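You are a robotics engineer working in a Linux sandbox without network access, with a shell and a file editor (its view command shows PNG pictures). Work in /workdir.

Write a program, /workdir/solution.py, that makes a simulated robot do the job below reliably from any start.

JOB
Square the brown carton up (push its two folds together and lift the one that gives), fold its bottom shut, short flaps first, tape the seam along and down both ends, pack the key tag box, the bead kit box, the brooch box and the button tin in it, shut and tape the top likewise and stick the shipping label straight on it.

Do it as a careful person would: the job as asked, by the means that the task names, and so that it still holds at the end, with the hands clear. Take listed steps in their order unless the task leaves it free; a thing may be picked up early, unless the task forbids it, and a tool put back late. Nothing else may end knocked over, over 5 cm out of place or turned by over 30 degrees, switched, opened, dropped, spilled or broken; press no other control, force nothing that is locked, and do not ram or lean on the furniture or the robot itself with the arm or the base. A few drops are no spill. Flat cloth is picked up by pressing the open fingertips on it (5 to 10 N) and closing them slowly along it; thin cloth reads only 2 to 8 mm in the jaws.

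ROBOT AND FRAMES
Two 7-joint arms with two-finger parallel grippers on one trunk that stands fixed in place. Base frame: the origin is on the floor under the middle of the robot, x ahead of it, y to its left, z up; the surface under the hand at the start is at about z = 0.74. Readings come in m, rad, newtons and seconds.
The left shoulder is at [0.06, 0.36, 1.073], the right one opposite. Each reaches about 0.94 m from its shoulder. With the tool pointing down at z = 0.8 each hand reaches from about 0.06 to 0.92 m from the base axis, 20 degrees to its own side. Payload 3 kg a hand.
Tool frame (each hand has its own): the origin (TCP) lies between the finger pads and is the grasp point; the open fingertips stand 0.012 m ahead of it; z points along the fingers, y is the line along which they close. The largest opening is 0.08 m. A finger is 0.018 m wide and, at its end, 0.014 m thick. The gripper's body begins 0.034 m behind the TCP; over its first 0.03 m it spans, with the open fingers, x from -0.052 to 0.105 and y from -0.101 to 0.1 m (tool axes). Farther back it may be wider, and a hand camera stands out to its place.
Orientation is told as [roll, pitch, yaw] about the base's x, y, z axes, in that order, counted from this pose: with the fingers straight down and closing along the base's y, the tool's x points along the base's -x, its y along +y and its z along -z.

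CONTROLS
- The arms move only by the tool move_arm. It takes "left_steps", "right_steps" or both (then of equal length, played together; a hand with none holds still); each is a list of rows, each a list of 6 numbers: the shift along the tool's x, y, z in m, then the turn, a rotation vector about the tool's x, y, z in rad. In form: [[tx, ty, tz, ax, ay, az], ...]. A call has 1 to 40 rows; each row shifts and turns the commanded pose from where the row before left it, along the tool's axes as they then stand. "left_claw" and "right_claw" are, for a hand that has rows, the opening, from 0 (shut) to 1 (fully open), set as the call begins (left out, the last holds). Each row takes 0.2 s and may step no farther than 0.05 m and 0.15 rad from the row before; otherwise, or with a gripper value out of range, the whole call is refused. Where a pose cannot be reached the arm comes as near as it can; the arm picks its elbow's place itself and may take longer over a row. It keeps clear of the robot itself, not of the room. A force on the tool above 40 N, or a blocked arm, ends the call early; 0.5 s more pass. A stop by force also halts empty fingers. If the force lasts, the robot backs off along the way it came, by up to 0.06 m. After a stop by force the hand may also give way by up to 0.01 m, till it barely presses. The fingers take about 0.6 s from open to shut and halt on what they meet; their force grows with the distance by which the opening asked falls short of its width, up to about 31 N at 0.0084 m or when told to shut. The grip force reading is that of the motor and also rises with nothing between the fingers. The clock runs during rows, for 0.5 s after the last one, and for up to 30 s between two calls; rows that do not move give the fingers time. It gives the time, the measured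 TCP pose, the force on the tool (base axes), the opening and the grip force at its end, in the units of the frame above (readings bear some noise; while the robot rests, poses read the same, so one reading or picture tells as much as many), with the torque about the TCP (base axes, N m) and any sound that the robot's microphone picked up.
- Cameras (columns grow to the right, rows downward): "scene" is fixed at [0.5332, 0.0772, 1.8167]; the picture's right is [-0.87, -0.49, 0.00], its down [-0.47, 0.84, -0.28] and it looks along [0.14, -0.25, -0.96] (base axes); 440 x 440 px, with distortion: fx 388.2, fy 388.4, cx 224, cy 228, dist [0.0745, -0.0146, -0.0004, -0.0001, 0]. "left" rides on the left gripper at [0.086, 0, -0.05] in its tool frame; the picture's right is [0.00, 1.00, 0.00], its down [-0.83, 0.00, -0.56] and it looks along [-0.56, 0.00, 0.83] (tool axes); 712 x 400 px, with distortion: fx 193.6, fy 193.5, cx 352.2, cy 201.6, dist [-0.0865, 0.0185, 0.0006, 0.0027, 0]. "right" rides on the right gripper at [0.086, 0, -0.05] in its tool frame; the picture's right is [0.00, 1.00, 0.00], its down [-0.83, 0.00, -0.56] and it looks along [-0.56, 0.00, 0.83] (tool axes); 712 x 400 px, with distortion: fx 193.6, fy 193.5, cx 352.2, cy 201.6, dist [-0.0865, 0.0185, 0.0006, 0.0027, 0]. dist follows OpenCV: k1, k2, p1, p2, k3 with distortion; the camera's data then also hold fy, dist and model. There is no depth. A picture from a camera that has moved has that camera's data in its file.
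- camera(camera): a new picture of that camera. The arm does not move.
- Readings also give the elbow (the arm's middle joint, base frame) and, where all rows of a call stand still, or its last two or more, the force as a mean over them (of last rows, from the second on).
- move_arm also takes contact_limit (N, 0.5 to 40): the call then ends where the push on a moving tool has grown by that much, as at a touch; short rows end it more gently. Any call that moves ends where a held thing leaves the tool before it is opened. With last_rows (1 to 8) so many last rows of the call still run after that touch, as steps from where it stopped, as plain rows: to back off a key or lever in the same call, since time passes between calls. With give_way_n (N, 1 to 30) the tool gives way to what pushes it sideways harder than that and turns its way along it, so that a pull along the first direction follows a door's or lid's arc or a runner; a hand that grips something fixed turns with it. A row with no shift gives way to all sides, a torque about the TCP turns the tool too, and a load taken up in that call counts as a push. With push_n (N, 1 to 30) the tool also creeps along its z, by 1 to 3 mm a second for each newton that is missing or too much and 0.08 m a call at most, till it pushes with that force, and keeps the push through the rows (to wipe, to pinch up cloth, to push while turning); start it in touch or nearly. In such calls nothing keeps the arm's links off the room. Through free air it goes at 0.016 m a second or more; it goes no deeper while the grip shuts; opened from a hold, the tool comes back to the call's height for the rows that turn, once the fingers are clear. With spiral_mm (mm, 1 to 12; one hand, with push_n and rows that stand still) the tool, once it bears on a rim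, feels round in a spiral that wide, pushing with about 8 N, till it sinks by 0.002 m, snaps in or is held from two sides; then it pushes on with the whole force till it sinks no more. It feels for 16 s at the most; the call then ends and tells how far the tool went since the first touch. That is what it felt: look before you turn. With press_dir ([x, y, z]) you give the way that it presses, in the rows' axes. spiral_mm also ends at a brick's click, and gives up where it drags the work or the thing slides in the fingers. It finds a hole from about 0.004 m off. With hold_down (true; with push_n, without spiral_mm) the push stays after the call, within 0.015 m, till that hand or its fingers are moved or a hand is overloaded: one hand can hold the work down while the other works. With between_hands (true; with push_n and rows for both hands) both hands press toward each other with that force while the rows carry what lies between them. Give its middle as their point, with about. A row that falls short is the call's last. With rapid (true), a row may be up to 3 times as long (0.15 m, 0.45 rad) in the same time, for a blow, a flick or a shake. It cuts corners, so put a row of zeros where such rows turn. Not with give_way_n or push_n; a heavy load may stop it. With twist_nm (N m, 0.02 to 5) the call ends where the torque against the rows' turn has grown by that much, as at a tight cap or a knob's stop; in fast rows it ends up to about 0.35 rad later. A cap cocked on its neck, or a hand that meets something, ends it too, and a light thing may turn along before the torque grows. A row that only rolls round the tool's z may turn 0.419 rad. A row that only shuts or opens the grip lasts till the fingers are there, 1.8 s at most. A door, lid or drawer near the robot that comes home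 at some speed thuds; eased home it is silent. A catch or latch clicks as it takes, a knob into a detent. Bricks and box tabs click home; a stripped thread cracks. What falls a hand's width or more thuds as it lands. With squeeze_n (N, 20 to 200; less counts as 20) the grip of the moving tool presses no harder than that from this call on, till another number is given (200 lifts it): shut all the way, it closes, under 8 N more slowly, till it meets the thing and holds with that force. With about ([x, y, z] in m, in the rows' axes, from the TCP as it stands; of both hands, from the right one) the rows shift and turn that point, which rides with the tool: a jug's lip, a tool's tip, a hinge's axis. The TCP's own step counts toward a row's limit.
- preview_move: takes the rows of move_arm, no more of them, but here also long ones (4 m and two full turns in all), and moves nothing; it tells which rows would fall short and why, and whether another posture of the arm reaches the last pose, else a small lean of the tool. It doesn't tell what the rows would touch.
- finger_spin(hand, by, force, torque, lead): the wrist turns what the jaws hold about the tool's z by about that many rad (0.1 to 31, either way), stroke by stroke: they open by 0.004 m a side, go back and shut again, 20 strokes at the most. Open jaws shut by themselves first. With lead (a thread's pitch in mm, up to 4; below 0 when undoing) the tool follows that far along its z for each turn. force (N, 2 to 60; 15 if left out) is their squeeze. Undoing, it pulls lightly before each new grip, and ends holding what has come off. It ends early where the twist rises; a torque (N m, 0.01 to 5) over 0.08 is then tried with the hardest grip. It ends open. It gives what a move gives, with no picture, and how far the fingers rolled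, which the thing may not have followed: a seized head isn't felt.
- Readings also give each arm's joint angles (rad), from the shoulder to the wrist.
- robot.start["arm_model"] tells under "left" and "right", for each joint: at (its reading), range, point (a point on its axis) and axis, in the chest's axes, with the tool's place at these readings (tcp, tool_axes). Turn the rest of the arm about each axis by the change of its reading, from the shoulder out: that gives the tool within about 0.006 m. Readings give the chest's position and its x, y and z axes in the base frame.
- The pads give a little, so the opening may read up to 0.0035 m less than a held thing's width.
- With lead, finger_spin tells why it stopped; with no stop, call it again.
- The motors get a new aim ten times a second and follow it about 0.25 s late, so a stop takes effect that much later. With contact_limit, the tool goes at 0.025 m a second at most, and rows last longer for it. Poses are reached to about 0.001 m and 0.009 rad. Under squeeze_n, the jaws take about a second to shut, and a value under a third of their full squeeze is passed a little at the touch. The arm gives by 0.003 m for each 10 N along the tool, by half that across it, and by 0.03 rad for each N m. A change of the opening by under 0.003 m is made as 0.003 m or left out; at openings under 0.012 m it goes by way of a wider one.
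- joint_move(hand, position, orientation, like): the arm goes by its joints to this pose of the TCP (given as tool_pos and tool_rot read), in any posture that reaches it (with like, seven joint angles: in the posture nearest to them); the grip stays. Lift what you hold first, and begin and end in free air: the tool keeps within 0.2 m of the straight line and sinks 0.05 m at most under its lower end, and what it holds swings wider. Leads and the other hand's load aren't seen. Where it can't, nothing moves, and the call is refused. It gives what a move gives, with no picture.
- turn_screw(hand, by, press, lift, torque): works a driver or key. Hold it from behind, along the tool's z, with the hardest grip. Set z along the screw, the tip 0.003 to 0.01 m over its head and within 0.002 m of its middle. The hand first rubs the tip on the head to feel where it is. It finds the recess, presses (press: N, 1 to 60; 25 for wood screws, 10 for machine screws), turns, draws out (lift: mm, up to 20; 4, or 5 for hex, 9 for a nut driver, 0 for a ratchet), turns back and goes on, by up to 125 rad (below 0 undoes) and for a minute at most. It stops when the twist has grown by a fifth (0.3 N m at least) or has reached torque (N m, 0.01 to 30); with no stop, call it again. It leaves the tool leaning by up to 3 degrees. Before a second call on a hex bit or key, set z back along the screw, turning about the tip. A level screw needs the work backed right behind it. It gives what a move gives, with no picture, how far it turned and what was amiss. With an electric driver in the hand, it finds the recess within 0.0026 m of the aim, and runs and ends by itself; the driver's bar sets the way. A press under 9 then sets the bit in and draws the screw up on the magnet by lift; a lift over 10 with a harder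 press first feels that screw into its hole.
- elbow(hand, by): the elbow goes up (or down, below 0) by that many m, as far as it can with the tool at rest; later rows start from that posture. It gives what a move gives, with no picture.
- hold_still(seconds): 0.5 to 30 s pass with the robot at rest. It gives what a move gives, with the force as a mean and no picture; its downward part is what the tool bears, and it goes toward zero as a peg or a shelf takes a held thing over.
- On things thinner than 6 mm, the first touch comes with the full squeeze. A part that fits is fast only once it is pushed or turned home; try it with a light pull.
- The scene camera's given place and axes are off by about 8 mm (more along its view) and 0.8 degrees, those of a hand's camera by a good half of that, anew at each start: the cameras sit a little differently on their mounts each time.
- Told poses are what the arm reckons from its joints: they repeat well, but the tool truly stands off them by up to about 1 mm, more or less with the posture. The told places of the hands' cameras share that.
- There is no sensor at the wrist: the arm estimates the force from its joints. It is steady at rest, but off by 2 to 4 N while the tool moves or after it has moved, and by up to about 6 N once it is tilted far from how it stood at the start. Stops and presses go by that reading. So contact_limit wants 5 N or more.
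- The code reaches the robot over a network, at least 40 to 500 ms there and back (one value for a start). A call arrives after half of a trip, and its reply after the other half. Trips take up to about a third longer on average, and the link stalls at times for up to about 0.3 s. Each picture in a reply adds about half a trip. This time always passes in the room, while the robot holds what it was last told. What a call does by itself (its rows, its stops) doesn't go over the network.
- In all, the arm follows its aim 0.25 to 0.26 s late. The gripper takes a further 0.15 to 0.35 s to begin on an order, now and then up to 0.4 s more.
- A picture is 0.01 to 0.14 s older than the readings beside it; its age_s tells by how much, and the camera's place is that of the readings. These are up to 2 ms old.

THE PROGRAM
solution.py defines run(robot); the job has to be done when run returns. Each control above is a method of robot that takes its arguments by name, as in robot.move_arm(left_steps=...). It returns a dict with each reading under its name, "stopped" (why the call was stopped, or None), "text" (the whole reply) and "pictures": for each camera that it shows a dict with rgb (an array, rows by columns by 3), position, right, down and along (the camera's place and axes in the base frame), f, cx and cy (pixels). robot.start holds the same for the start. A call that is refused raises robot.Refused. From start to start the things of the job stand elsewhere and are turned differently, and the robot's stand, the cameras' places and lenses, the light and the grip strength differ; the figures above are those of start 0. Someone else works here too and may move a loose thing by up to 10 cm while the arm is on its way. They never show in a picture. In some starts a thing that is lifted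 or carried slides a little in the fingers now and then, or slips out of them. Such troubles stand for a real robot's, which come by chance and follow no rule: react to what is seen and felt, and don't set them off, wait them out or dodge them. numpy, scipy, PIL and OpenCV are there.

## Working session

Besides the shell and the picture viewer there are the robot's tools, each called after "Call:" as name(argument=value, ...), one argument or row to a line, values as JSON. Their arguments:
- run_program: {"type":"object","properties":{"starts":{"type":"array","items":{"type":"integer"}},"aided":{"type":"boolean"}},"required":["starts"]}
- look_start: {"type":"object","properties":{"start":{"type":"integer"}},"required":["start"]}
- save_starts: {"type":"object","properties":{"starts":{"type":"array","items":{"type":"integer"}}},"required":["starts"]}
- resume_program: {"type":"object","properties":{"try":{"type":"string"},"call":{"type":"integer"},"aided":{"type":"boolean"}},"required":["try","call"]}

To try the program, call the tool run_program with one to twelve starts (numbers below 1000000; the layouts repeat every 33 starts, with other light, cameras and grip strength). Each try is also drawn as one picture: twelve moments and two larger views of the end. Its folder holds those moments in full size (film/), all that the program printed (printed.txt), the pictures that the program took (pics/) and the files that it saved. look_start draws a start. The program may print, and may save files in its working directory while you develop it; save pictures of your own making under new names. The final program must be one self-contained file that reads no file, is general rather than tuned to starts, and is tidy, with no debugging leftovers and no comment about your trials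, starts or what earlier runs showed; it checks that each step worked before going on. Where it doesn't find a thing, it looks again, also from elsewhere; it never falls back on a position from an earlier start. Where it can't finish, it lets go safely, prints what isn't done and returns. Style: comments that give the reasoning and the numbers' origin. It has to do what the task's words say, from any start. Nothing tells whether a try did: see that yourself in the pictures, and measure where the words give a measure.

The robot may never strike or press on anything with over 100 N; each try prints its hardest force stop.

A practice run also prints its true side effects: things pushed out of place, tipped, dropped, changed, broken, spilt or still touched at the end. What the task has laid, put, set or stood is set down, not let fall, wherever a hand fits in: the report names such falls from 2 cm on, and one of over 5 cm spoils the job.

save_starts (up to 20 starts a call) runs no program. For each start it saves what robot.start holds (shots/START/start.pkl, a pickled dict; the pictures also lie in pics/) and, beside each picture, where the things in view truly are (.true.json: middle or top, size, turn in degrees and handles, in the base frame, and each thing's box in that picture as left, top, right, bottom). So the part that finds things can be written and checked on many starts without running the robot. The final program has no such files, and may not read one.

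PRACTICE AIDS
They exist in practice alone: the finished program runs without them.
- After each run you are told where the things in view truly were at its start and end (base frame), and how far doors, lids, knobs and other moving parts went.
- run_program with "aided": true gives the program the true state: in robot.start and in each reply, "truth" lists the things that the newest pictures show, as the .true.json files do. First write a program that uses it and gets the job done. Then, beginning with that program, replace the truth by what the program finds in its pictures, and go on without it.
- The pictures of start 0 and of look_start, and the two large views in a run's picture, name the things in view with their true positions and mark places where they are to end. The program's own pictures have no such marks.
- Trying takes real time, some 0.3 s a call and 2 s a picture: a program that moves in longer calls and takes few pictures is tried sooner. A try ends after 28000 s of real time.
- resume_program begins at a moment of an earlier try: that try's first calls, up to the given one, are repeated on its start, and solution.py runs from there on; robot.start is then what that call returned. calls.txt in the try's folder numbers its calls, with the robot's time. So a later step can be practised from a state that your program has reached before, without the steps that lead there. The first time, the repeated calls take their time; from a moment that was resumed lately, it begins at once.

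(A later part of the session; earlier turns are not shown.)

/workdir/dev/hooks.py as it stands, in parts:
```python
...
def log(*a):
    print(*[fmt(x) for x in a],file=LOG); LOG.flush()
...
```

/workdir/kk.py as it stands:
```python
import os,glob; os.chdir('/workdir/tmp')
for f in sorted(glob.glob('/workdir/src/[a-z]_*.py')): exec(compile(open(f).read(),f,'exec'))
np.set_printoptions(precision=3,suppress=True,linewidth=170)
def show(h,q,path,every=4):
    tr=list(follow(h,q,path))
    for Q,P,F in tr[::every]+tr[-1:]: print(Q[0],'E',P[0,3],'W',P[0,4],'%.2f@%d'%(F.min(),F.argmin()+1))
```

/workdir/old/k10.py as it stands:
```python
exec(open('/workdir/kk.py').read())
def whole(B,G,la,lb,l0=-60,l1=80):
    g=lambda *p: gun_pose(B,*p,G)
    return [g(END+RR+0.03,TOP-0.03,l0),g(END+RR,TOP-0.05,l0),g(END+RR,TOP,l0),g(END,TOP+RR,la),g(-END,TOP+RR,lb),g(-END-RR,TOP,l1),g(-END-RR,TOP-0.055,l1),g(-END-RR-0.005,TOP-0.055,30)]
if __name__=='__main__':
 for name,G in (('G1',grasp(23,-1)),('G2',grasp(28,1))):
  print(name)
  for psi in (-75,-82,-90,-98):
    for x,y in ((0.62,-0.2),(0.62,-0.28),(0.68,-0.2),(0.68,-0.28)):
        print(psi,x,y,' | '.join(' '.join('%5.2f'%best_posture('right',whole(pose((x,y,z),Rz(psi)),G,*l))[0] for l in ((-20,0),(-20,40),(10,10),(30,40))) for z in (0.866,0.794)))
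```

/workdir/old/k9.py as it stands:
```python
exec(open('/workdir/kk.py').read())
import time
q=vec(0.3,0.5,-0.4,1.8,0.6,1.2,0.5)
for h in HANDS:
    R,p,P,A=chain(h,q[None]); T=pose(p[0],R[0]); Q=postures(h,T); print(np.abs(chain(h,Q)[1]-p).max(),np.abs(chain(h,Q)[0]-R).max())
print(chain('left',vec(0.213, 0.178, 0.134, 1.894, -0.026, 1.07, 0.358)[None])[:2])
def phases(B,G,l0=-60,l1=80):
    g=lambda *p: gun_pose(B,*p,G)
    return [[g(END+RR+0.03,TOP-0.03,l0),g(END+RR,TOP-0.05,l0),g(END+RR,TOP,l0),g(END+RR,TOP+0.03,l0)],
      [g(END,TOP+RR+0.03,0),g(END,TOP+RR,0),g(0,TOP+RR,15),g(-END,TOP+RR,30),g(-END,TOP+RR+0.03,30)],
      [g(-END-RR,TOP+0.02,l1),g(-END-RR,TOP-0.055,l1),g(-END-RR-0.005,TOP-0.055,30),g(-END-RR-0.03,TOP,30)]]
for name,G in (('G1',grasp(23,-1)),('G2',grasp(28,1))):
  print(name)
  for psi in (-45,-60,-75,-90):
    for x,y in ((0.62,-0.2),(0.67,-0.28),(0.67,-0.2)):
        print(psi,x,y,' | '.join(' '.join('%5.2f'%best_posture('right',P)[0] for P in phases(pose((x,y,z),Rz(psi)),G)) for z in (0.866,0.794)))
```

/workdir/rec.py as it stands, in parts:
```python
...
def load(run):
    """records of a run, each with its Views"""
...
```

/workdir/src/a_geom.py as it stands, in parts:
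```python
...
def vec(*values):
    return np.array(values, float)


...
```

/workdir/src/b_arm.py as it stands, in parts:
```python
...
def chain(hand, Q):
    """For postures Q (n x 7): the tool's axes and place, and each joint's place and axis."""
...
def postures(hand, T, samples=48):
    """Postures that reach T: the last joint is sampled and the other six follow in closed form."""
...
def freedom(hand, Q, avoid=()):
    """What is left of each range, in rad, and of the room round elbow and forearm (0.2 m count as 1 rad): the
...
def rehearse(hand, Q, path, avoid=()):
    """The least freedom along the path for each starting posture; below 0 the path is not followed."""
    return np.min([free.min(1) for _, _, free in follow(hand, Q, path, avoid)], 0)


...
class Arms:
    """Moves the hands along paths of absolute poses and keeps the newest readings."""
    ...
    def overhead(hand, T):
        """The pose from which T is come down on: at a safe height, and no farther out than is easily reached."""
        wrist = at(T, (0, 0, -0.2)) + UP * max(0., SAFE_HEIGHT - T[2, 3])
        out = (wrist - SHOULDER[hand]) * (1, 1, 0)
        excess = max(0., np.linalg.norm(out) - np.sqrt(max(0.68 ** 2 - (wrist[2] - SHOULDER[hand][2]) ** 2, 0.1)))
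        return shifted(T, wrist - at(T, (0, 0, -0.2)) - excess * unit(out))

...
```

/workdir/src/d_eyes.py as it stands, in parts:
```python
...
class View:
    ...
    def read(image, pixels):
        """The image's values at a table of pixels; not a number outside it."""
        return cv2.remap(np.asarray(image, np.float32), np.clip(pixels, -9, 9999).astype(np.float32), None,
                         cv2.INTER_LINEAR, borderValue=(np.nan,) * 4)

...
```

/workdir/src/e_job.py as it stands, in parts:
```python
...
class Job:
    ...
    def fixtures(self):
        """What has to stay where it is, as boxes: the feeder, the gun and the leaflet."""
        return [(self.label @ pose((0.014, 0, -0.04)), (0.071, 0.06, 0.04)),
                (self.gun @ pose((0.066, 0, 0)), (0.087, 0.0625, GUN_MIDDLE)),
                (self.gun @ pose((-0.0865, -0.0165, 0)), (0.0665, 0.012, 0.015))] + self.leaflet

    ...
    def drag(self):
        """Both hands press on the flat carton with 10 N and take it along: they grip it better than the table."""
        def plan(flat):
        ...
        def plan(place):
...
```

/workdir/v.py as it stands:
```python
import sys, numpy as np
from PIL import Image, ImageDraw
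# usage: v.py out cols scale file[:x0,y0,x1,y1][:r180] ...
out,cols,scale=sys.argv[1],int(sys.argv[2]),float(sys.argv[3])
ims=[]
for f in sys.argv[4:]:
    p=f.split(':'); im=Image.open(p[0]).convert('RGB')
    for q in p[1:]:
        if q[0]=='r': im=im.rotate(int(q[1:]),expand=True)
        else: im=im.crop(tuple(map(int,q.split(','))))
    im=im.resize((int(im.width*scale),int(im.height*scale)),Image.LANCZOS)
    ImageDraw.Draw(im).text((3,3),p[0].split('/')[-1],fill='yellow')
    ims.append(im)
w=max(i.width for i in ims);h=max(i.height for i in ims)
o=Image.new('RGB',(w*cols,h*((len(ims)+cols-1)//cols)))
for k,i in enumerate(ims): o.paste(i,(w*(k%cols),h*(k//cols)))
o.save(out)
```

View /workdir/runs/107_start9/film.png

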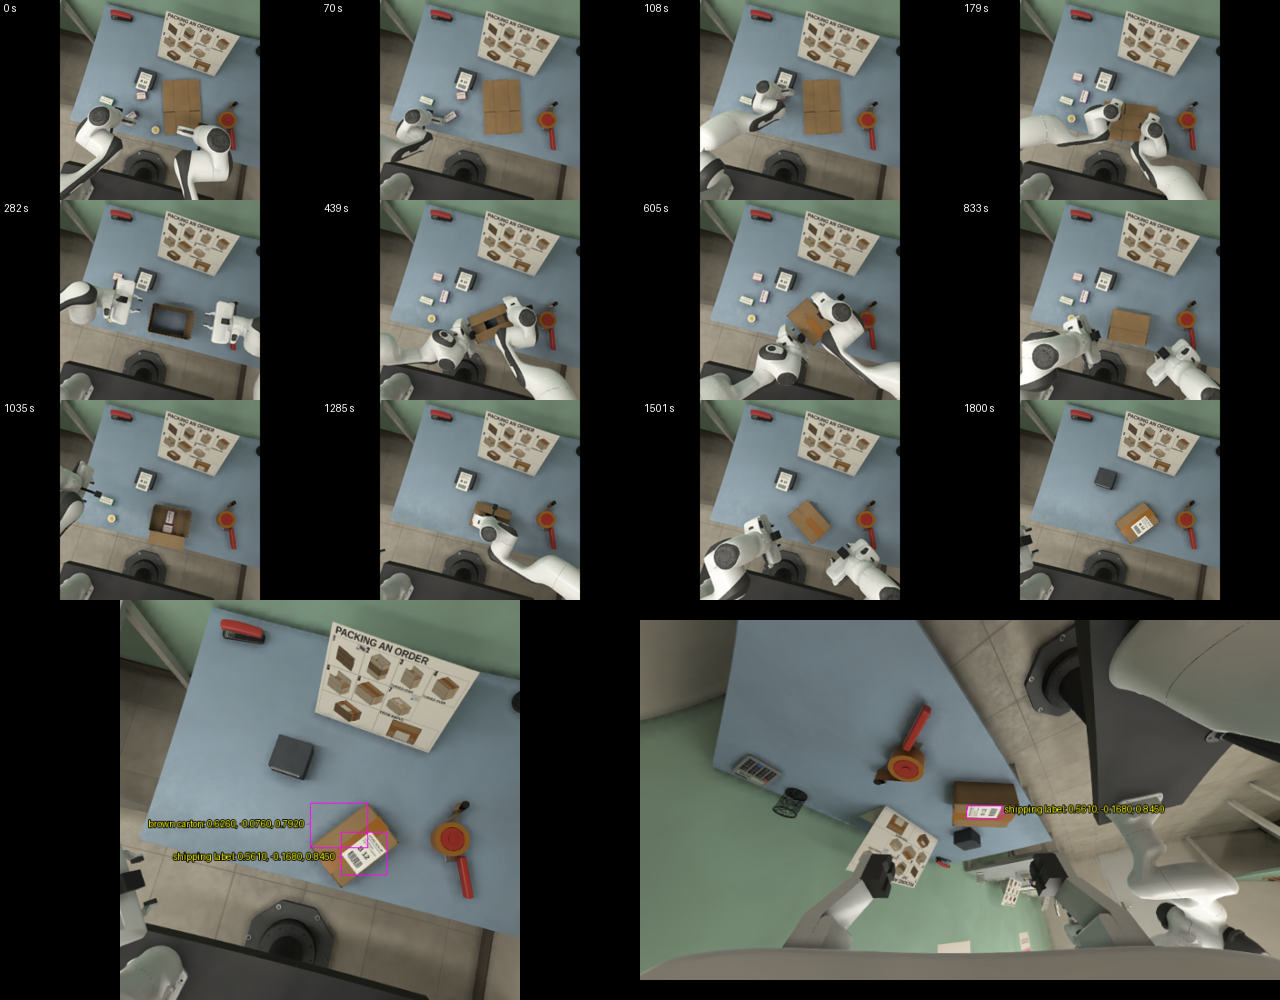

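```bash
cd /workdir && for f in runs/*/log.txt; do n=$(grep -c "left the tool" $f); if [ $n -gt 0 ]; then echo "$f: $(grep "left the tool" $f | grep "^#" | sed -E 's/F\[[^]]*\]//; s/stopped in //; s/: the held.*//' | cut -c1-90 | tr '\n' ';')"; fi; done | tail -30; echo; for s in $(ls runs | sed 's/.*start//' | sort -n | uniq); do echo -n "$s:$(ls runs | grep -c "start$s$") "; done
```

```text
runs/066_start15/log.txt: #58 t103  R [0.689 -0.326 0.908]  w0.0169 >> row 3 (right hand);
runs/094_start4/log.txt: #27 t45  L [0.568 0.126 0.837]  w0.0432 >> row 4 (left hand);
runs/096_start4/log.txt: #27 t47  L [0.568 0.122 0.822]  w0.0432 >> row 4 (left hand);
runs/107_start18/log.txt: #203 t435  R [0.619 -0.464 1.05]  w0.0000 >> heard: thud | row 12 (right hand);
runs/107_start9/log.txt: #151 t364  R [0.569 0.018 0.91]  w0.0124 >> row 1 (right hand);

0:11 1:7 4:37 9:6 12:1 13:3 15:49 18:2 19:2 20:1 22:2 24:1 25:1 28:1 29:1 
```

```bash
cd /workdir && grep -B4 -A14 "left the tool" runs/096_start4/log.txt | cut -c1-200 | head -40; grep -B4 -A3 "left the tool" runs/094_start4/log.txt | cut -c1-200; grep -c "left the tool" runs/106_start4/log.txt; sed -n 25,40p runs/106_start4/log.txt | cut -c1-150
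```

```text
  SEE#23 good button tin at [0.567 0.123 0.879] e -0.7 -0.3 -0.0 s1.00
#24 t43  L [0.567 0.123 0.792] F[0.3 1 0] w0.0670 
#25 t44  L [0.567 0.122 0.762] F[0 1.1 0.5] w0.0670 
#26 t46  L [0.567 0.122 0.762] F[0.2 1 0.4] w0.0503 
#27 t47  L [0.568 0.122 0.822] F[0.4 0.2 -1.8] w0.0432 >> stopped in row 4 (left hand): the held thing left the tool; the commanded pose is now the measured one
#28 t48  L [0.568 0.122 0.822] F[0.7 0.1 -1.2] w0.0670 
#29 t49  L [0.567 0.122 0.882] F[0.8 0.3 -0.9] w0.0670 
#30 t51  L [0.568 0.123 1.1] F[-0.3 -0.1 0.1] w0.0670 
#31 t53  L [0.567 0.122 0.836] F[-0.2 0.4 0.3] w0.0799 
  SEE#32 good button tin at [0.565 0.135 0.576] e -0.9 -0.5 -0.0 s1.00
#33 t56  L [0.565 0.135 1.1] F[-0.3 -1.3 -0.6] w0.0799 
#34 t58  L [0.565 0.135 0.836] F[-0.5 0.3 -0.6] w0.0799 
  SEE#35 good button tin at [0.565 0.135 1.371] e -0.9 -0.3 -0.0 s1.00
#36 t59  L [0.565 0.135 0.792] F[-0.4 0.1 0.2] w0.0670 
#37 t60  L [0.565 0.134 0.762] F[-0.1 -0.4 -0.5] w0.0670 
#38 t62  L [0.565 0.134 0.762] F[-0.2 -0.4 -0.4] w0.0503 
#39 t63  L [0.565 0.135 0.821] F[0.2 -0.6 -2.8] w0.0503 
#40 t65  L [0.627 0.22 0.781] F[0.4 -0.4 -0.3] w0.0503 
#41 t66  L [0.627 0.22 0.762] F[0.9 -0.3 -0.4] w0.0503 
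  SEE#23 good button tin at [0.568 0.126 0.808] e -0.0 2.7 -0.0 s1.00
#24 t41  L [0.568 0.126 0.791] F[-0.1 -0.6 0.3] w0.0670 
#25 t42  L [0.568 0.126 0.762] F[0.2 -0.1 -0.3] w0.0670 
#26 t44  L [0.568 0.126 0.762] F[0.3 0.1 -0.4] w0.0503 
#27 t45  L [0.568 0.126 0.837] F[-0.3 0.5 -1] w0.0432 >> stopped in row 4 (left hand): the held thing left the tool; the commanded pose is now the measured one
FAILED making room Slipped('stopped in row 4 (left hand): the held thing left the tool; the commanded pose is now the measured one') move:279 < pick:1056 < put_aside:1079 < make_room:975 < run:1508
  TRUTH#28  bbf=0 bw=178 fbf=0 ftf=0 lbf=0 ltf=0 lw=2 carton [0.578, -0.154, 0.742] yaw -99.0 tilt 0
  TRUTH#29  bbf=0 bw=178 fbf=0 ftf=0 lbf=0 ltf=0 lw=2 carton [0.578, -0.154, 0.742] yaw -99.0 tilt 0
  TRUTH#30  bbf=0 bw=178 fbf=0 ftf=0 lbf=0 ltf=0 lw=2 carton [0.578, -0.154, 0.742] yaw -99.0 tilt 0
0
#21 t44 joint_move R [0.355 -0.53 1.16] F[-0.2 1.2 0.5] w0.0799 q[0.46 -1.16 -0.81 2.49 -0.44 1.43 -0.97] 
#22 t45  R [0.355 -0.53 1.16] F[-0.2 1.2 0.6] w0.0799 
#23 t50  L [0.568 0.122 1.1] F[1.2 0 -0.2] w0.0799 
#24 t52  L [0.569 0.122 0.837] F[-0.4 -0.3 -0.2] w0.0799 
  SEE#25 good button tin at [0.567 0.123 0.982] e -0.6 -0.1 0.0 s1.00
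#26 t53  L [0.568 0.123 0.792] F[0.9 0.3 0.6] w0.0670 
#27 t54  L [0.567 0.123 0.762] F[-0.2 0.2 0.1] w0.0670 
#28 t56  L [0.567 0.123 0.762] F[0 0.2 -0.1] w0.0500 
#29 t57  L [0.567 0.124 0.821] F[-1 -0.2 -1.8] w0.0500 
#30 t59  L [0.626 0.22 0.782] F[-0.5 0 -0.3] w0.0500 
#31 t61  L [0.627 0.22 0.762] F[0 0 0.4] w0.0500 >> stopped in row 8 (left hand): the force on the tool changed by as much as was asked; the commanded
#32 t62  L [0.627 0.22 0.762] F[0.2 0.1 0.2] w0.0649 
#33 t64  L [0.626 0.22 0.822] F[-0.3 0.3 -0.7] w0.0649 
#34 t68  L [0.501 0.027 1.1] F[1 -0.1 -1.2] w0.0649 
#35 t70  L [0.502 0.026 0.836] F[-0.7 -0.7 0.5] w0.0799 
  SEE#36 good key tag box at [0.502 0.025 -16.469] e -0.0 -0.6 -0.5 s0.98
```

```bash
cd /workdir && cat > tmp/jumps.py <<'EOF'
import glob,re,sys,numpy as np
for f in sorted(glob.glob('/workdir/runs/%s/log.txt'%(sys.argv[1] if len(sys.argv)>1 else '*'))):
    seen={}; out=[]
    for l in open(f):
        m=re.match(r'\s*SEE#(\d+) (flat|gun|label|good [a-z ]+?) at \[(\S+) (\S+) (\S+)\]',l)
        if m: seen.setdefault(m[2],[]).append((int(m[1]),np.array([float(m[3]),float(m[4])])))
    for k,v in seen.items():
        v=[x for i,x in enumerate(v) if i==0 or x[0]>40 or x[0]>v[0][0]+1]
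        if len(v)>1 and np.linalg.norm(v[1][1]-v[0][1])>0.008: out.append('%s #%d %s'%(k,v[1][0],np.round(v[1][1]-v[0][1],3)))
    if seen: print(f.split('/')[-2],{k.split()[-1 if 'tin' in k else min(1,len(k.split())-1)][:4]:len(v) for k,v in seen.items() if len(v)>1},out)
EOF
python3 tmp/jumps.py | cut -c1-170
```

```text
093_start0 {'tin': 5} []
093_start13 {'tin': 5} []
093_start4 {'flat': 2, 'bead': 2, 'broo': 2, 'key': 2, 'tin': 2, 'gun': 2} []
093_start9 {'bead': 5, 'tin': 2} ['good bead kit box #36 [-0.018  0.016]']
094_start0 {'flat': 6, 'bead': 2, 'broo': 2, 'key': 2, 'tin': 2} []
094_start13 {'broo': 2, 'tin': 2} ['good brooch box #41 [ 0.078 -0.795]']
094_start4 {'tin': 2} []
094_start9 {'flat': 8, 'bead': 2, 'broo': 4, 'tin': 2} []
095_start9 {} []
096_start0 {'flat': 4, 'bead': 2, 'broo': 2, 'key': 2, 'tin': 2, 'gun': 3} []
096_start13 {'flat': 4, 'bead': 2, 'broo': 2, 'tin': 2, 'gun': 3} []
096_start4 {'flat': 4, 'bead': 2, 'broo': 2, 'key': 4, 'tin': 4} []
096_start9 {'bead': 2, 'broo': 2, 'tin': 2} []
101_start0 {} []
102_start0 {'gun': 2} []
103_start0 {} []
104_start0 {} []
105_start0 {} []
106_start18 {'flat': 2, 'bead': 2, 'broo': 2, 'key': 2} []
106_start19 {'flat': 4, 'bead': 2, 'broo': 2, 'key': 2, 'tin': 2} []
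106_start22 {'flat': 2, 'bead': 2, 'broo': 2, 'key': 2, 'tin': 2, 'labe': 2} []
106_start24 {'flat': 4, 'bead': 2, 'tin': 2} []
106_start4 {'flat': 4, 'bead': 2, 'broo': 2, 'key': 2, 'tin': 2} []
106_start9 {'flat': 6, 'bead': 2, 'broo': 2, 'tin': 2} []
107_start18 {'flat': 6, 'bead': 2, 'broo': 2, 'key': 2, 'gun': 2} []
107_start19 {'flat': 3, 'bead': 2, 'broo': 2, 'key': 2, 'tin': 5} []
107_start22 {'bead': 2, 'broo': 2, 'key': 2, 'tin': 2} []
107_start9 {'flat': 6, 'bead': 3, 'broo': 3, 'key': 2, 'tin': 3, 'gun': 5, 'labe': 2} []
```

```bash
cd /workdir && grep -E "SEE" runs/107_start19/log.txt | cut -c1-110 | tail -12; sed -n '/SEE#81/,$p' runs/107_start19/log.txt | head -14 | cut -c1-150; grep -E "SEE.*(bead|broo|tin)" runs/107_start9/log.txt | cut -c1-110; grep -E "SEE.*bead" runs/093_start9/log.txt | cut -c1-110
```

```text
  SEE#19 good button tin at [0.64 -0.045 0.163] e -0.5 1.2 0.0 s0.62
  SEE#19 gun at [0.716 -0.605 24.021] e -3.7 3.5 0.0 s0.58
  SEE#19 label at [0.818 -0.061 19.014] e -2.1 1.4 0.0 s0.64
  SEE#25 good button tin at [0.639 -0.044 0.535] e -1.3 1.9 -0.0 s1.00
  SEE#36 good bead kit box at [0.54 0.205 -134.797] e -1.0 1.9 0.2 s1.00
  SEE#47 good key tag box at [0.531 -0.006 -65.415] e -0.5 2.3 -0.4 s1.00
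  SEE#59 good brooch box at [0.616 0.104 -92.576] e -1.2 1.4 -0.6 s0.83
  SEE#73 flat at [0.634 -0.324 -77.04] e 1.0 2.2 -0.0 s0.68
  SEE#81 flat at [0.605 -0.11 -89.96] e -1.5 1.5 0.0 s0.81
  SEE#87 good button tin at [0.779 0.121 0.934] e -1.6 2.3 -0.0 s1.00
  SEE#98 good button tin at [0.779 0.122 1.068] e -1.6 2.3 -0.0 s1.00
  SEE#109 good button tin at [0.78 0.122 1.184] e -2.0 2.0 -0.0 s1.00
  SEE#81 flat at [0.605 -0.11 -89.96] e -1.5 1.5 0.0 s0.81
#82 t179  R [0.494 -0.26 1.101] F[-1.1 -0.4 -0.5] w0.0797 
#83 t181 joint_move R [0.415 -0.54 1.16] F[-1.6 0 -2] w0.0797 q[0.58 -0.98 -0.9 2.37 -0.42 1.33 -1] 
#84 t182  R [0.415 -0.54 1.16] F[-1.7 -0.1 -2] w0.0797 
#85 t185  L [0.666 0.158 1.101] F[-0.5 1.1 -0.5] w0.0799 
#86 t188  L [0.778 0.12 0.838] F[-0.1 0.6 0.6] w0.0799 
  SEE#87 good button tin at [0.779 0.121 0.934] e -1.6 2.3 -0.0 s1.00
#88 t191  L [0.777 0.122 0.792] F[0 -0.4 0.7] w0.0670 
#89 t193  L [0.777 0.122 0.762] F[0.9 0.6 0.1] w0.0670 
#90 t195  L [0.777 0.121 0.762] F[0.4 0.6 -1] w0.0500 
#91 t196  L [0.777 0.122 0.822] F[1 0.2 -0.7] w0.0500 
#92 t198  L [0.778 0.12 0.783] F[0.8 -0.1 -0.2] w0.0500 
#93 t201  L [0.778 0.12 0.762] F[-0.7 0.8 -0.1] w0.0500 >> stopped in row 8 (left hand): the force on the tool changed by as much as was asked; the co
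#94 t202  L [0.778 0.12 0.762] F[-0.5 1 -0.7] w0.0651 
  SEE#19 good bead kit box at [0.541 0.167 -43.067] e 0.5 1.1 -1.1 s0.78
  SEE#19 good brooch box at [0.696 0.132 19.631] e 1.6 0.2 -0.4 s0.66
  SEE#19 good button tin at [0.498 -0.016 -2.464] e -0.2 1.3 0.0 s0.98
  SEE#25 good button tin at [0.497 -0.016 1.08] e -0.6 0.6 -0.0 s1.00
  SEE#36 good bead kit box at [0.54 0.167 -42.309] e -0.0 1.2 -0.3 s1.00
  SEE#47 good brooch box at [0.694 0.132 19.899] e 0.4 0.4 -0.1 s1.00
  SEE#396 good bead kit box at [0.661 0.241 -0.163] e 0.5 0.8 -0.2 s1.00
  SEE#413 good brooch box at [0.779 0.319 -0.121] e 0.0 0.9 -0.1 s1.00
  SEE#445 good button tin at [0.501 0.281 1.917] e -0.5 0.7 -0.0 s1.00
  SEE#18 good bead kit box at [0.542 0.169 -41.892] e 1.7 3.4 0.1 s0.91
  SEE#36 good bead kit box at [0.524 0.185 -42.35] e -16.2 18.9 -0.3 s0.43
  SEE#39 good bead kit box at None NONE s0.37
  SEE#42 good bead kit box at [0.543 0.166 -41.275] e 3.0 0.0 0.7 s1.00
  SEE#46 good bead kit box at [0.524 0.184 -42.034] e -16.3 18.5 -0.0 s0.44
  SEE#49 good bead kit box at None NONE s0.36
  SEE#52 good bead kit box at [0.543 0.166 -41.549] e 2.8 0.3 0.5 s1.00
```

```bash
cd /workdir && sed -n '/#66 /,/#74 /p' runs/107_start22/log.txt | cut -c1-170; cat > tmp/k11.py <<'EOF'
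exec(open('/workdir/kk.py').read())
import pickle
S=pickle.load(open('/workdir/runs/107_start22/state_01.pkl','rb'))
job=Job.__new__(Job); job.__dict__.update(S['job'])
class R: start=S['now']
job.arms=Arms(R); job.arms.fixtures=job.fixtures()
class Stop(Exception): pass
def approach(name,find,place,plan,avoid=()):
    P=plan(place)
    for h,p in P.items():
        o=Arms.overhead(h,p[0]); Q=postures(h,o); Q=Q[freedom(h,Q).min(1)>-0.1]; L=rehearse(h,Q,[o]+p,job.arms.fixtures)
        print(h,o[:3,3],p[0][:3,3])
        for i in np.argsort(-L)[:14]: print(Q[i],'%.2f'%L[i],chain(h,Q[i:i+1])[2][0,3])
    raise Stop
job.approach=approach
job.site=vec(.59,-.11)
try: job.drag()
except Stop: pass
EOF
python3 tmp/k11.py; grep STEP runs/107_start22/log.txt
```

```text
#66 t151  L [0.78 0.2 0.789] F[-0.9 -0.6 -1.5] w0.0499 
#67 t154  L [0.78 0.2 0.768] F[-0.8 -0.2 -2.1] w0.0499 >> stopped in row 8 (left hand): the force on the tool changed by as much as was asked; the commanded pose now lies
#68 t156  L [0.78 0.2 0.768] F[-0.8 -0.1 -2.2] w0.0650 
#69 t157  L [0.779 0.2 0.828] F[-2.6 -0.4 -2.7] w0.0650 
#70 t160  L [0.754 0.207 1.1] F[0 -0.2 -2.6] w0.0650 
  REFUSED joint_move it found no way there; nothing moved
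#72 t161  R [0.395 -0.54 1.16] F[-0.4 -2.2 -1.4] w0.0801 
#73 t166 joint_move R [0.614 -0.442 1.1] F[-1.4 -0.2 -0.6] w0.0801 q[-1.59 0.46 1.62 1.95 -0.49 1.25 -1.46] 
#74 t167  L [0.754 0.206 1.1] F[0.4 0.3 -2.1] w0.0650 
left [ 0.493 -0.112  1.1  ] [ 0.594 -0.222  0.859]
[-2.558 -0.278 -2.863  1.638 -0.08   1.237 -0.603] -0.86 [0.183 0.251 1.355]
[ 0.584  0.278  0.279  1.638 -0.08   1.237 -0.603] -0.86 [0.183 0.251 1.355]
[ 1.169  0.287 -0.389  1.638  0.114  1.239 -0.725] -0.89 [0.152 0.223 1.354]
[-1.972 -0.287  2.752  1.638  0.114  1.239 -0.725] -0.89 [0.152 0.223 1.354]
[ 0.138  0.366  0.811  1.632 -0.276  1.263 -0.481] -1.09 [0.216 0.278 1.348]
[ 0.014  1.65   2.185  1.537 -1.691  2.18   0.006] -1.10 [0.378 0.288 1.096]
[-1.57  -0.389  2.261  1.63   0.311  1.271 -0.846] -1.13 [0.123 0.192 1.346]
[ 1.572  0.389 -0.88   1.63   0.311  1.271 -0.846] -1.13 [0.123 0.192 1.346]
[-0.1    1.447  1.98   1.537 -1.45   1.981  0.006] -1.21 [0.376 0.315 1.145]
[-0.09   0.515  1.139  1.618 -0.48   1.321 -0.359] -1.27 [0.252 0.302 1.331]
[ 1.772  0.546 -1.184  1.615  0.517  1.335 -0.968] -1.30 [0.097 0.158 1.327]
[-1.37  -0.546  1.957  1.615  0.517  1.335 -0.968] -1.30 [0.097 0.158 1.327]
[ 2.949 -0.71  -1.77   1.598 -0.702  1.421 -0.237] -1.40 [0.29  0.322 1.302]
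[-0.193  0.71   1.372  1.598 -0.702  1.421 -0.237] -1.40 [0.29  0.322 1.302]
right [ 0.613 -0.441  1.1  ] [ 0.613 -0.441  0.859]
[-1.589  0.466  1.622  1.952 -0.492  1.255 -1.455] 0.66 [ 0.14  -0.5    1.357]
[-1.607  0.294  1.57   1.965 -0.317  1.194 -1.577] 0.65 [ 0.139 -0.455  1.375]
[-1.583  0.135  1.485  1.973 -0.147  1.161 -1.699] 0.64 [ 0.142 -0.411  1.385]
[-1.553  0.66   1.678  1.933 -0.675  1.35  -1.334] 0.62 [ 0.145 -0.545  1.328]
[ 0.778  0.024 -0.931  1.975  0.021  1.152 -1.821] 0.61 [ 0.147 -0.367  1.388]
[ 1.308  0.174 -1.516  1.972  0.19   1.167 -1.943] 0.56 [ 0.155 -0.324  1.383]
[ 1.314  0.336 -1.584  1.962  0.36   1.206 -2.064] 0.51 [ 0.166 -0.281  1.372]
[ 1.643 -0.891 -1.388  1.909 -0.874  1.495 -1.212] 0.45 [ 0.158 -0.59   1.283]
[-1.498  0.891  1.753  1.909 -0.874  1.495 -1.212] 0.45 [ 0.158 -0.59   1.283]
[-1.851 -0.512  1.506  1.948  0.536  1.275 -2.186] 0.41 [ 0.181 -0.238  1.351]
[ 1.29   0.512 -1.635  1.948  0.536  1.275 -2.186] 0.41 [ 0.181 -0.238  1.351]
[ 1.589 -0.66  -1.464  1.933 -0.675  1.35  -1.334] 0.41 [ 0.145 -0.545  1.328]
[-1.828 -0.336  1.558  1.962  0.36   1.206 -2.064] 0.36 [ 0.166 -0.281  1.372]
[ 1.553 -0.466 -1.519  1.952 -0.492  1.255 -1.455] 0.32 [ 0.14  -0.5    1.357]
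STEP 0 looking at the table call 0 t0 site [0.62 -0.11]
STEP 1 making room call 19 t40 site [0.62 -0.11]
```

```bash
cd /workdir && for f in runs/*/; do n=$(cat $f/log.txt $f/printed.txt 2>/dev/null | grep -c "snap"); if [ $n -gt 0 ]; then echo -n "$(basename $f):$n "; fi; done; echo; grep -n "SEE.*box at\|STEP" runs/107_start9/log.txt | sed -n '14,30p' | cut -c1-150; ls runs/107_start9/pics/*.png | sed 's/.*\///; s/.png//' | tr '\n' ' '
```

```text
033_start4:1 041_start4:1 072_start15:1 073_start15:2 074_start15:1 075_start15:1 096_start0:2 096_start13:2 101_start0:1 102_start0:6 107_start9:7 
164:  SEE#167 box at [0.567 -0.086 -83.699] skew 1 flaps [87 91 45 0] e -0.3 0.8 1.1 s0.61 true z0.866 [89 88 46 0] walls [87 93 87]
172:  SEE#176 box at [0.566 -0.085 -84.124] skew 1 flaps [88 93 48 44] e 0.1 1.8 0.7 s0.61 true z0.866 [90 90 45 46] walls [87 93 87]
173:STEP 5 taping the bottom call 176 t424 site [0.57 -0.09]
186:  SEE#190 box at [0.561 -0.094 -53.007] skew -0 flaps [77 93 45 45] e 0.4 0.0 0.9 s0.84 true z0.866 [88 88 45 45] walls [90 90 90]
228:  SEE#233 box at [0.561 -0.093 -53.33] skew -0 flaps [86 89 88 89] e 0.9 1.0 0.5 s0.79 true z0.866 [90 90 90 90] walls [90 90 90]
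241:  SEE#247 box at [0.571 -0.087 -124.184] skew -0 flaps [81 88 86 90] e 0.0 1.0 1.2 s0.66 true z0.866 [90 90 90 90] walls [90 90 90]
256:  SEE#263 box at [0.57 -0.087 -34.605] skew -1 flaps [82 82 90 87] e -0.3 1.2 0.4 s0.71 true z0.866 [90 90 90 90] walls [90 90 90]
269:  SEE#277 box at [0.569 -0.09 -53.362] skew -0 flaps [82 81 90 84] e -0.5 0.0 0.9 s0.72 true z0.866 [90 90 90 90] walls [90 90 90]
312:  SEE#321 box at [0.569 -0.089 -54.049] skew -1 flaps [83 89 89 89] e -0.5 1.2 -0.2 s0.81 true z0.866 [90 90 90 90] walls [90 90 90]
313:STEP 6 turning it over call 321 t763 site [0.57 -0.09]
326:  SEE#335 box at [0.571 -0.09 -87.019] skew 0 flaps [86 87 89 89] e -0.8 0.4 0.9 s0.72 true z0.866 [90 90 90 90] walls [90 90 90]
354:  SEE#365 box at [0.571 -0.09 -87.112] skew -1 flaps [2 4 -1 1] e -0.9 0.2 -0.8 s0.76 true z0.792 [0 0 -1 0] walls [90 90 90]
355:STEP 7 packing call 365 t884 site [0.57 -0.09]
380:  SEE#391 box at [0.57 -0.09 -87.781] skew -1 flaps [2 3 -3 -72] e -2.2 -0.3 -1.4 s0.62 true z0.792 [0 0 -1 -75] walls [90 90 90]
385:  SEE#396 good bead kit box at [0.661 0.241 -0.163] e 0.5 0.8 -0.2 s1.00
397:  SEE#409 box at [0.57 -0.09 -87.717] skew -1 flaps [3 4 -2 -73] e -2.6 -0.1 -1.4 s0.71 true z0.792 [0 0 -1 -75] walls [90 90]
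401:  SEE#413 good brooch box at [0.779 0.319 -0.121] e 0.0 0.9 -0.1 s1.00
000_left 000_right 000_scene 006_left 007_right 015_left 016_right 022_left 023_right 031_left 046_left 060_left 077_left 078_right 087_left 088_right 095_left 096_right 107_left 108_right 115_left 116_right 138_left 139_right 154_left 155_right 175_right 176_left 192_right 193_left 202_right 203_left 212_right 213_left 227_left 228_right 236_right 274_right 275_left 289_left 290_right 306_left 307_right 321_left 322_right 329_right 368_right 369_left 383_left 384_right 400_left 401_right 415_left 416_right 442_left 443_right 448_left 461_left 462_right 466_left 478_left 479_right 483_left 495_left 496_right 499_left 512_left 513_right 540_left 541_right 558_right 559_left 574_right 575_left 583_right 584_left 594_right 595_left 603_right 604_left 618_left 619_right 627_right 663_right 664_left 677_left 678_right 694_left 695_right 709_left 710_right 717_right 755_right 756_left 770_left 771_right 777_left 
```

```bash
cd /workdir && R=runs/107_start9/pics; python3 v.py tmp/a.png 3 2.0 $R/274_right.png:230,60,480,260 $R/368_right.png:230,60,480,260 $R/400_left.png:230,60,480,260 $R/442_left.png:230,60,480,260 $R/512_left.png:230,60,480,260 $R/663_right.png:230,60,480,260
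```

```text
(no output)
```

View /workdir/tmp/a.png

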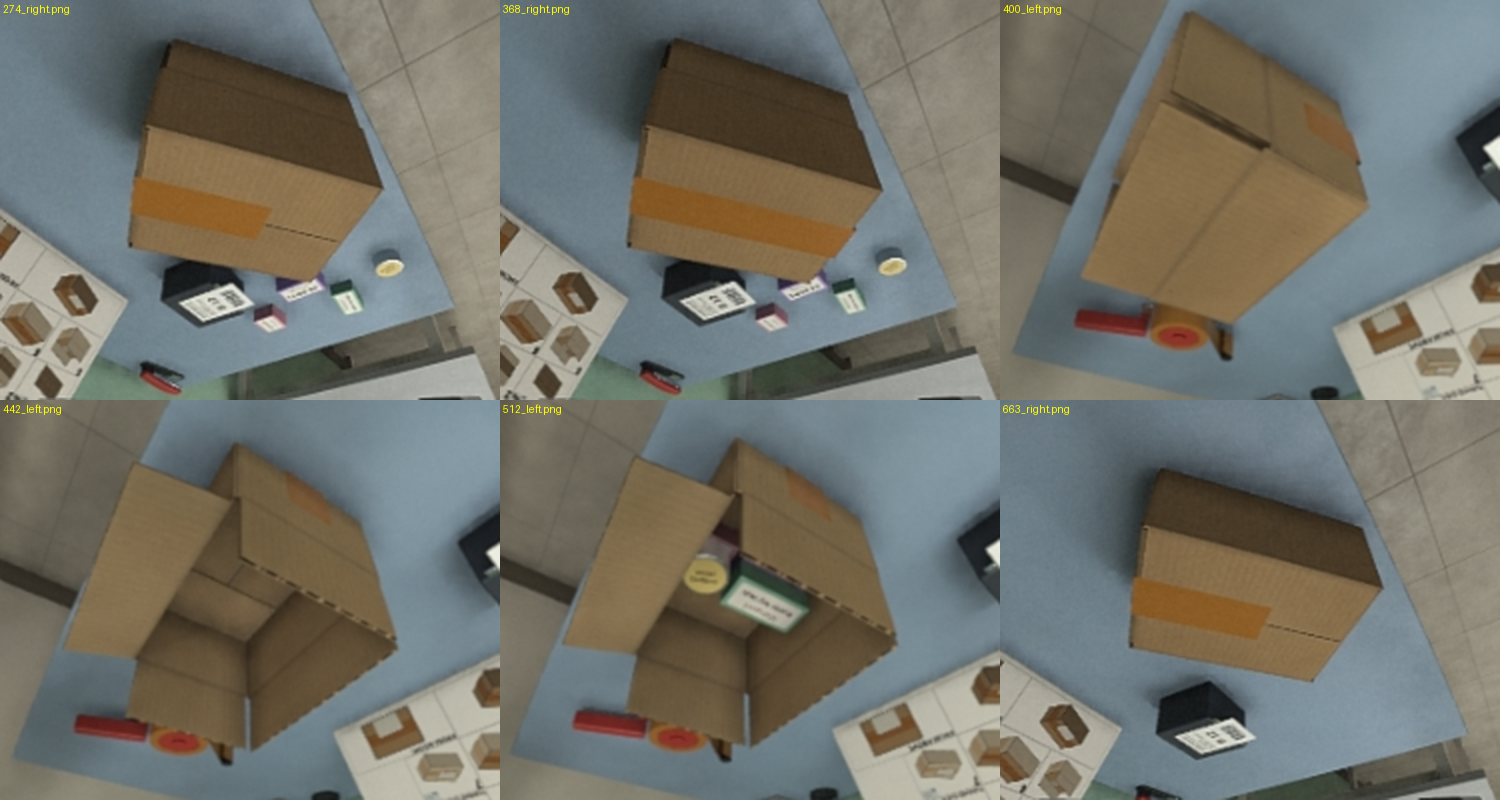

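```bash
cd /workdir && R=runs/105_start0/pics; python3 v.py tmp/a.png 2 3.0 $R/875_right.png:0,80,200,320 $R/876_left.png:430,160,712,380; ls pics | head -30
```

```text
(no output)
```

View /workdir/tmp/a.png

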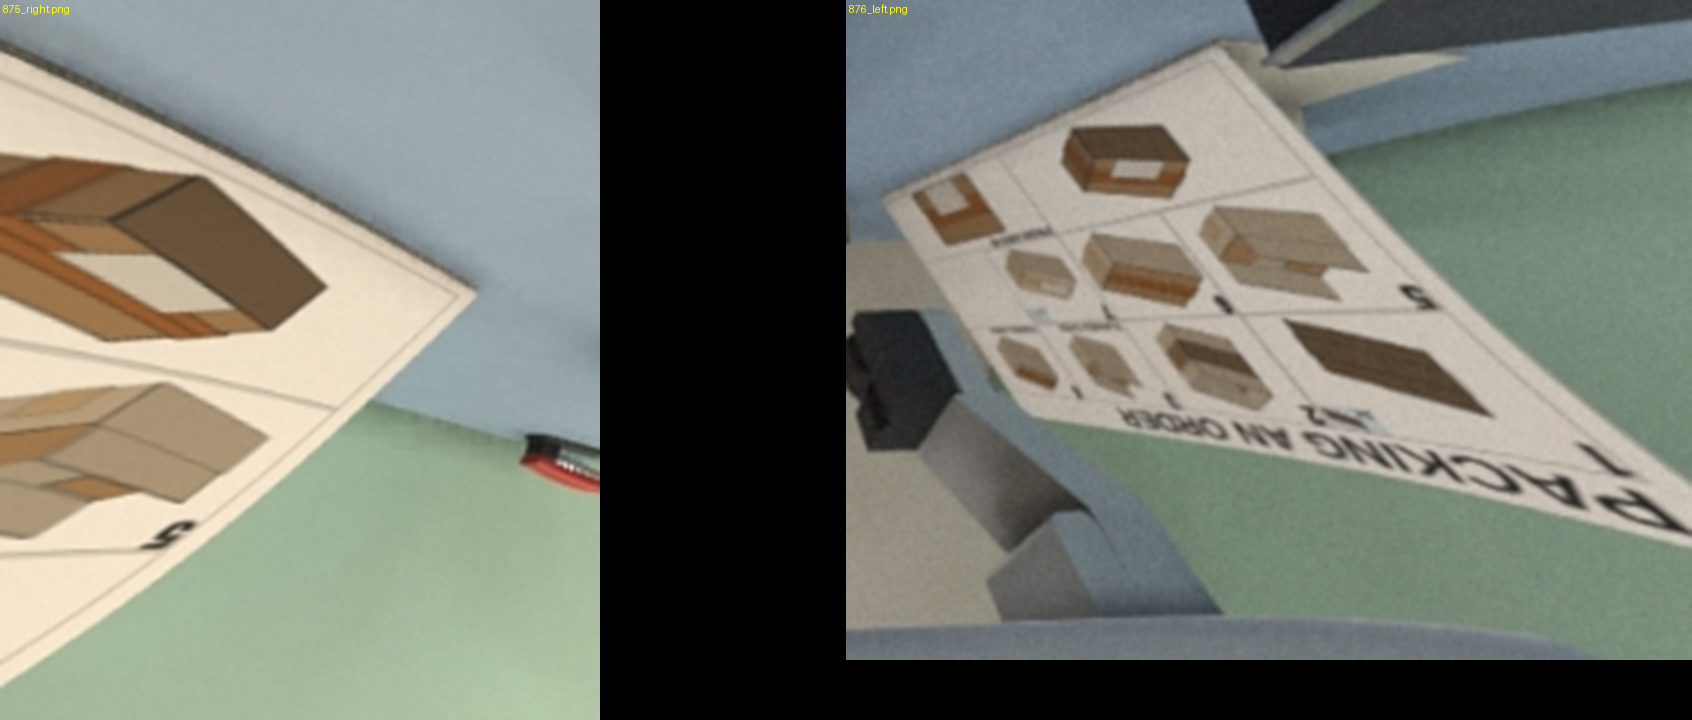

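```bash
cd /workdir && sed -n '/STEP 7/,$p' runs/107_start9/log.txt | grep -E "SEE.*(box at \[[^]]*\] skew|label|gun)|STEP" | cut -c1-140 | tail -24; sed -n '/STEP 10/,$p' runs/107_start9/log.txt | tail -22 | cut -c1-120
```

```text
  SEE#391 box at [0.57 -0.09 -87.781] skew -1 flaps [2 3 -3 -72] e -2.2 -0.3 -1.4 s0.62 true z0.792 [0 0 -1 -75] walls [90 90 90]
  SEE#409 box at [0.57 -0.09 -87.717] skew -1 flaps [3 4 -2 -73] e -2.6 -0.1 -1.4 s0.71 true z0.792 [0 0 -1 -75] walls [90 90]
  SEE#426 box at [0.57 -0.09 -87.698] skew -1 flaps [5 4 -2 -73] e -2.4 -0.0 -1.3 s0.70 true z0.792 [0 0 -1 -75] walls [90 90]
  SEE#442 box at [0.57 -0.089 -87.668] skew -1 flaps [5 5 -2 -74] e -2.4 0.1 -1.3 s0.67 true z0.792 [0 0 -1 -75] walls [90 90]
  SEE#458 box at [0.57 -0.089 -87.674] skew -0 flaps [5 5 -2 -74] e -2.2 0.1 -1.3 s0.70 true z0.792 [0 0 -1 -75] walls [90 90]
  SEE#485 box at [0.587 -0.09 -95.65] skew -1 flaps [5 5 -1 -17] e -1.3 0.6 -1.5 s0.67 true z0.792 [1 0 -1 -18] walls [90 90 90]
STEP 8 folding the top call 485 t1167 site [0.57 -0.09]
  SEE#503 box at [0.587 -0.093 -95.547] skew -1 flaps [88 4 -3 -17] e -1.5 0.7 -0.9 s0.71 true z0.792 [87 0 -1 -18] walls [90 90]
  SEE#518 box at [0.587 -0.09 -95.328] skew -1 flaps [88 89 -4 -17] e -2.4 0.3 -1.2 s0.77 true z0.792 [86 89 -1 -18] walls [90 90]
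  SEE#527 box at [0.587 -0.09 -94.695] skew -2 flaps [84 88 48 -18] e -1.2 0.1 -1.1 s0.72 true z0.792 [87 89 46 -18] walls [90 90]
  SEE#537 box at [0.588 -0.088 -94.976] skew -2 flaps [84 89 49 38] e -1.2 0.8 -1.3 s0.72 true z0.792 [87 89 46 37] walls [90 90]
  SEE#546 box at [0.59 -0.088 -94.827] skew -2 flaps [84 89 48 40] e -0.7 0.6 -1.2 s0.74 true z0.792 [87 89 46 39] walls [90 90]
STEP 9 taping the top call 546 t1318 site [0.57 -0.09]
  SEE#561 box at [0.568 -0.089 -52.513] skew -1 flaps [80 81 46 38] e -0.4 0.6 -1.3 s0.82 true z0.792 [87 89 46 38] walls [90 90 90]
  SEE#568 gun at [0.643 -0.463 19.834] e -0.3 1.9 0.8 s0.81
  SEE#604 box at [0.568 -0.089 -52.536] skew -1 flaps [87 89 90 87] e 0.2 -0.2 -1.2 s0.87 true z0.792 [90 90 90 90] walls [90 90 90]
  SEE#618 box at [0.571 -0.088 -124.561] skew -1 flaps [86 89 87 90] e -0.4 1.4 -1.0 s0.79 true z0.792 [90 90 90 90] walls [90 90 90]
  SEE#634 box at [0.569 -0.088 -34.742] skew -2 flaps [86 84 90 92] e -0.8 0.8 -1.2 s0.83 true z0.792 [90 90 90 90] walls [90 90]
  SEE#649 box at [0.571 -0.089 -53.822] skew -1 flaps [85 87 91 93] e -0.3 0.2 -1.4 s0.80 true z0.792 [90 90 90 90] walls [90 90 90]
  SEE#656 gun at [0.642 -0.461 20.971] e -0.7 2.1 1.0 s0.81
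  SEE#693 box at [0.571 -0.089 -53.781] skew -1 flaps [87 89 89 84] e -0.5 -0.1 -1.1 s0.89 true z0.792 [90 90 90 90] walls [90 90 90]
STEP 10 labelling call 693 t1676 site [0.57 -0.09]
  SEE#708 box at [0.581 -0.137 -39.006] skew -1 flaps [87 88 88 82] e 0.3 1.4 -1.4 s0.81 true z0.792 [90 90 90 90] walls [90 90 90]
  SEE#714 label at [0.781 0.133 -4.635] e 0.1 1.6 -0.6 s0.95
#719 t1738  L [0.548 -0.155 0.938] F[1.6 0.4 0.8] w0.0002 
#720 t1742  L [0.525 -0.136 0.878] F[0.8 2.4 9] w0.0005 
#721 t1743  R [0.395 -0.57 1.16] F[0.3 1.3 -0.6] w0.0801 
#722 t1749 joint_move R [0.65 -0.264 1.1] F[-0.2 -0.4 -1.1] w0.0801 q[-0.91 1.22 1.76 1.52 -0.87 1.83 -1.71] 
#723 t1751  R [0.68 -0.261 0.921] F[2.1 0 0.9] w0.0399 
#724 t1754  R [0.587 -0.186 0.866] F[-1.7 0.4 -0.4] w0.0399 
#725 t1756  R [0.587 -0.186 0.866] F[-1.5 0 -0.4] w0.0399 
#726 t1757  R [0.587 -0.186 0.863] F[-1.2 -0.2 -0.5] w0.0399 
#727 t1759  R [0.587 -0.186 0.86] F[-1.2 0 0.4] w0.0399 
#728 t1760  R [0.587 -0.186 0.859] F[-2 -0.1 5.5] w0.0401 
#729 t1763  L [0.526 -0.137 0.88] F[1.8 -0.9 0.7] w0.0121 
#730 t1766  L [0.499 -0.115 0.876] F[3.1 -0.3 0.4] w0.0121 
#731 t1768  L [0.436 -0.064 0.955] F[1 0 0.1] w0.0121 
#732 t1770  L [0.436 -0.064 1.1] F[2.6 -1.5 0.9] w0.0121 
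#733 t1776 joint_move L [0.395 0.29 1.16] F[0.2 0 -0.3] w0.0121 q[1.18 -1.28 -0.75 2.61 -0.67 1.33 -0.14] 
#734 t1778  L [0.394 0.29 1.16] F[0.1 0 -0.3] w0.0799 
#735 t1787  R [0.532 -0.142 0.86] F[-0.6 0.9 4.9] w0.0401 
#736 t1790  R [0.519 -0.131 0.873] F[-0.7 0.5 -1] w0.0399 
#737 t1792  R [0.519 -0.131 1.102] F[-0.1 1.3 0.4] w0.0399 
#738 t1799 joint_move R [0.395 -0.57 1.16] F[0.6 -0.2 0.6] w0.0399 q[0.47 -0.94 -0.89 2.36 -0.37 1.35 -1.11] 
#739 t1800  R [0.395 -0.57 1.16] F[0.8 -0.1 0.4] w0.0801 
DONE t1800
```

```bash
cd /workdir && cp -r src old/src_107 && cat tmp/k9.py | head -30; cat tmp/k10.py | head -30
```

```text
exec(open('/workdir/col.py').read())
import json
def truth(s):
    T={}
    for f in glob.glob('/workdir/shots/%d/pics/*.true.json'%s):
        d=json.load(open(f)); d=d if isinstance(d,list) else d.get('things',d)
        for t in d: T[t['name']]=t
    return T
if __name__=='__main__':
  for s in range(33):
    T=truth(s); t=T.get('shipping label')
    if t: print(s,t['centre'],round(wrap(t['yaw']+90)),'dL %.2f'%np.linalg.norm(np.array(t['centre'][:2])-SHOULDER['left'][:2]),'dR %.2f'%np.linalg.norm(np.array(t['centre'][:2])-SHOULDER['right'][:2]),{k:v for k,v in t.items() if k not in('centre','yaw','name','box')} if s==0 else '')
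    else: print(s,'unseen')
exec(open('/workdir/tmp/k9.py').read().split("if __name__")[0])
class J(Job):
    def __init__(s): pass
    def spin(s,by): s.box=level(*s.site,ON_BOTTOM,LABEL_YAW)
for s in range(33):
    T=truth(s); t=T['shipping label']; j=J(); j.label=level(*t['centre'],wrap(t['yaw']+90)); j.leaflet=[]; j.front=0.53 if s==0 else 0.42
    g=T.get('red tape gun',dict(centre=(0.7,-0.6,0.77),yaw=0)); j.gun=level(*g['centre'],g['yaw']); j.box=level(min(0.62,t['centre'][0]-0.2),-0.11,ON_BOTTOM,-53)
    j.clear_feeder(); goal=j.box@LABEL_GOAL; out=[]; rub=[]; cl=[]
    for slant in SLANTS:
        lay=lay_path(goal,slant); p=peel_path(j.label,slant)+lay; out.append(best_posture('left',[Arms.overhead('left',p[0])]+p,[(j.box,(END,SIDE,TOP))]+j.fixtures())[1])
        R=[rub_pose(goal, 0.16, 0.06), rub_pose(goal, 0.04, 0)]; rub.append(best_posture('right',[Arms.overhead('right',R[0])]+R,hand_boxes(lay[-3:]))[1])
        cl.append(clearance(np.vstack([at(T,hand_points(0.05)) for T in p[:4]]),[(j.box,(END,SIDE,TOP))]))
    print(s,j.site,np.round(out,2),np.round(rub,2),np.round(cl,3))
```

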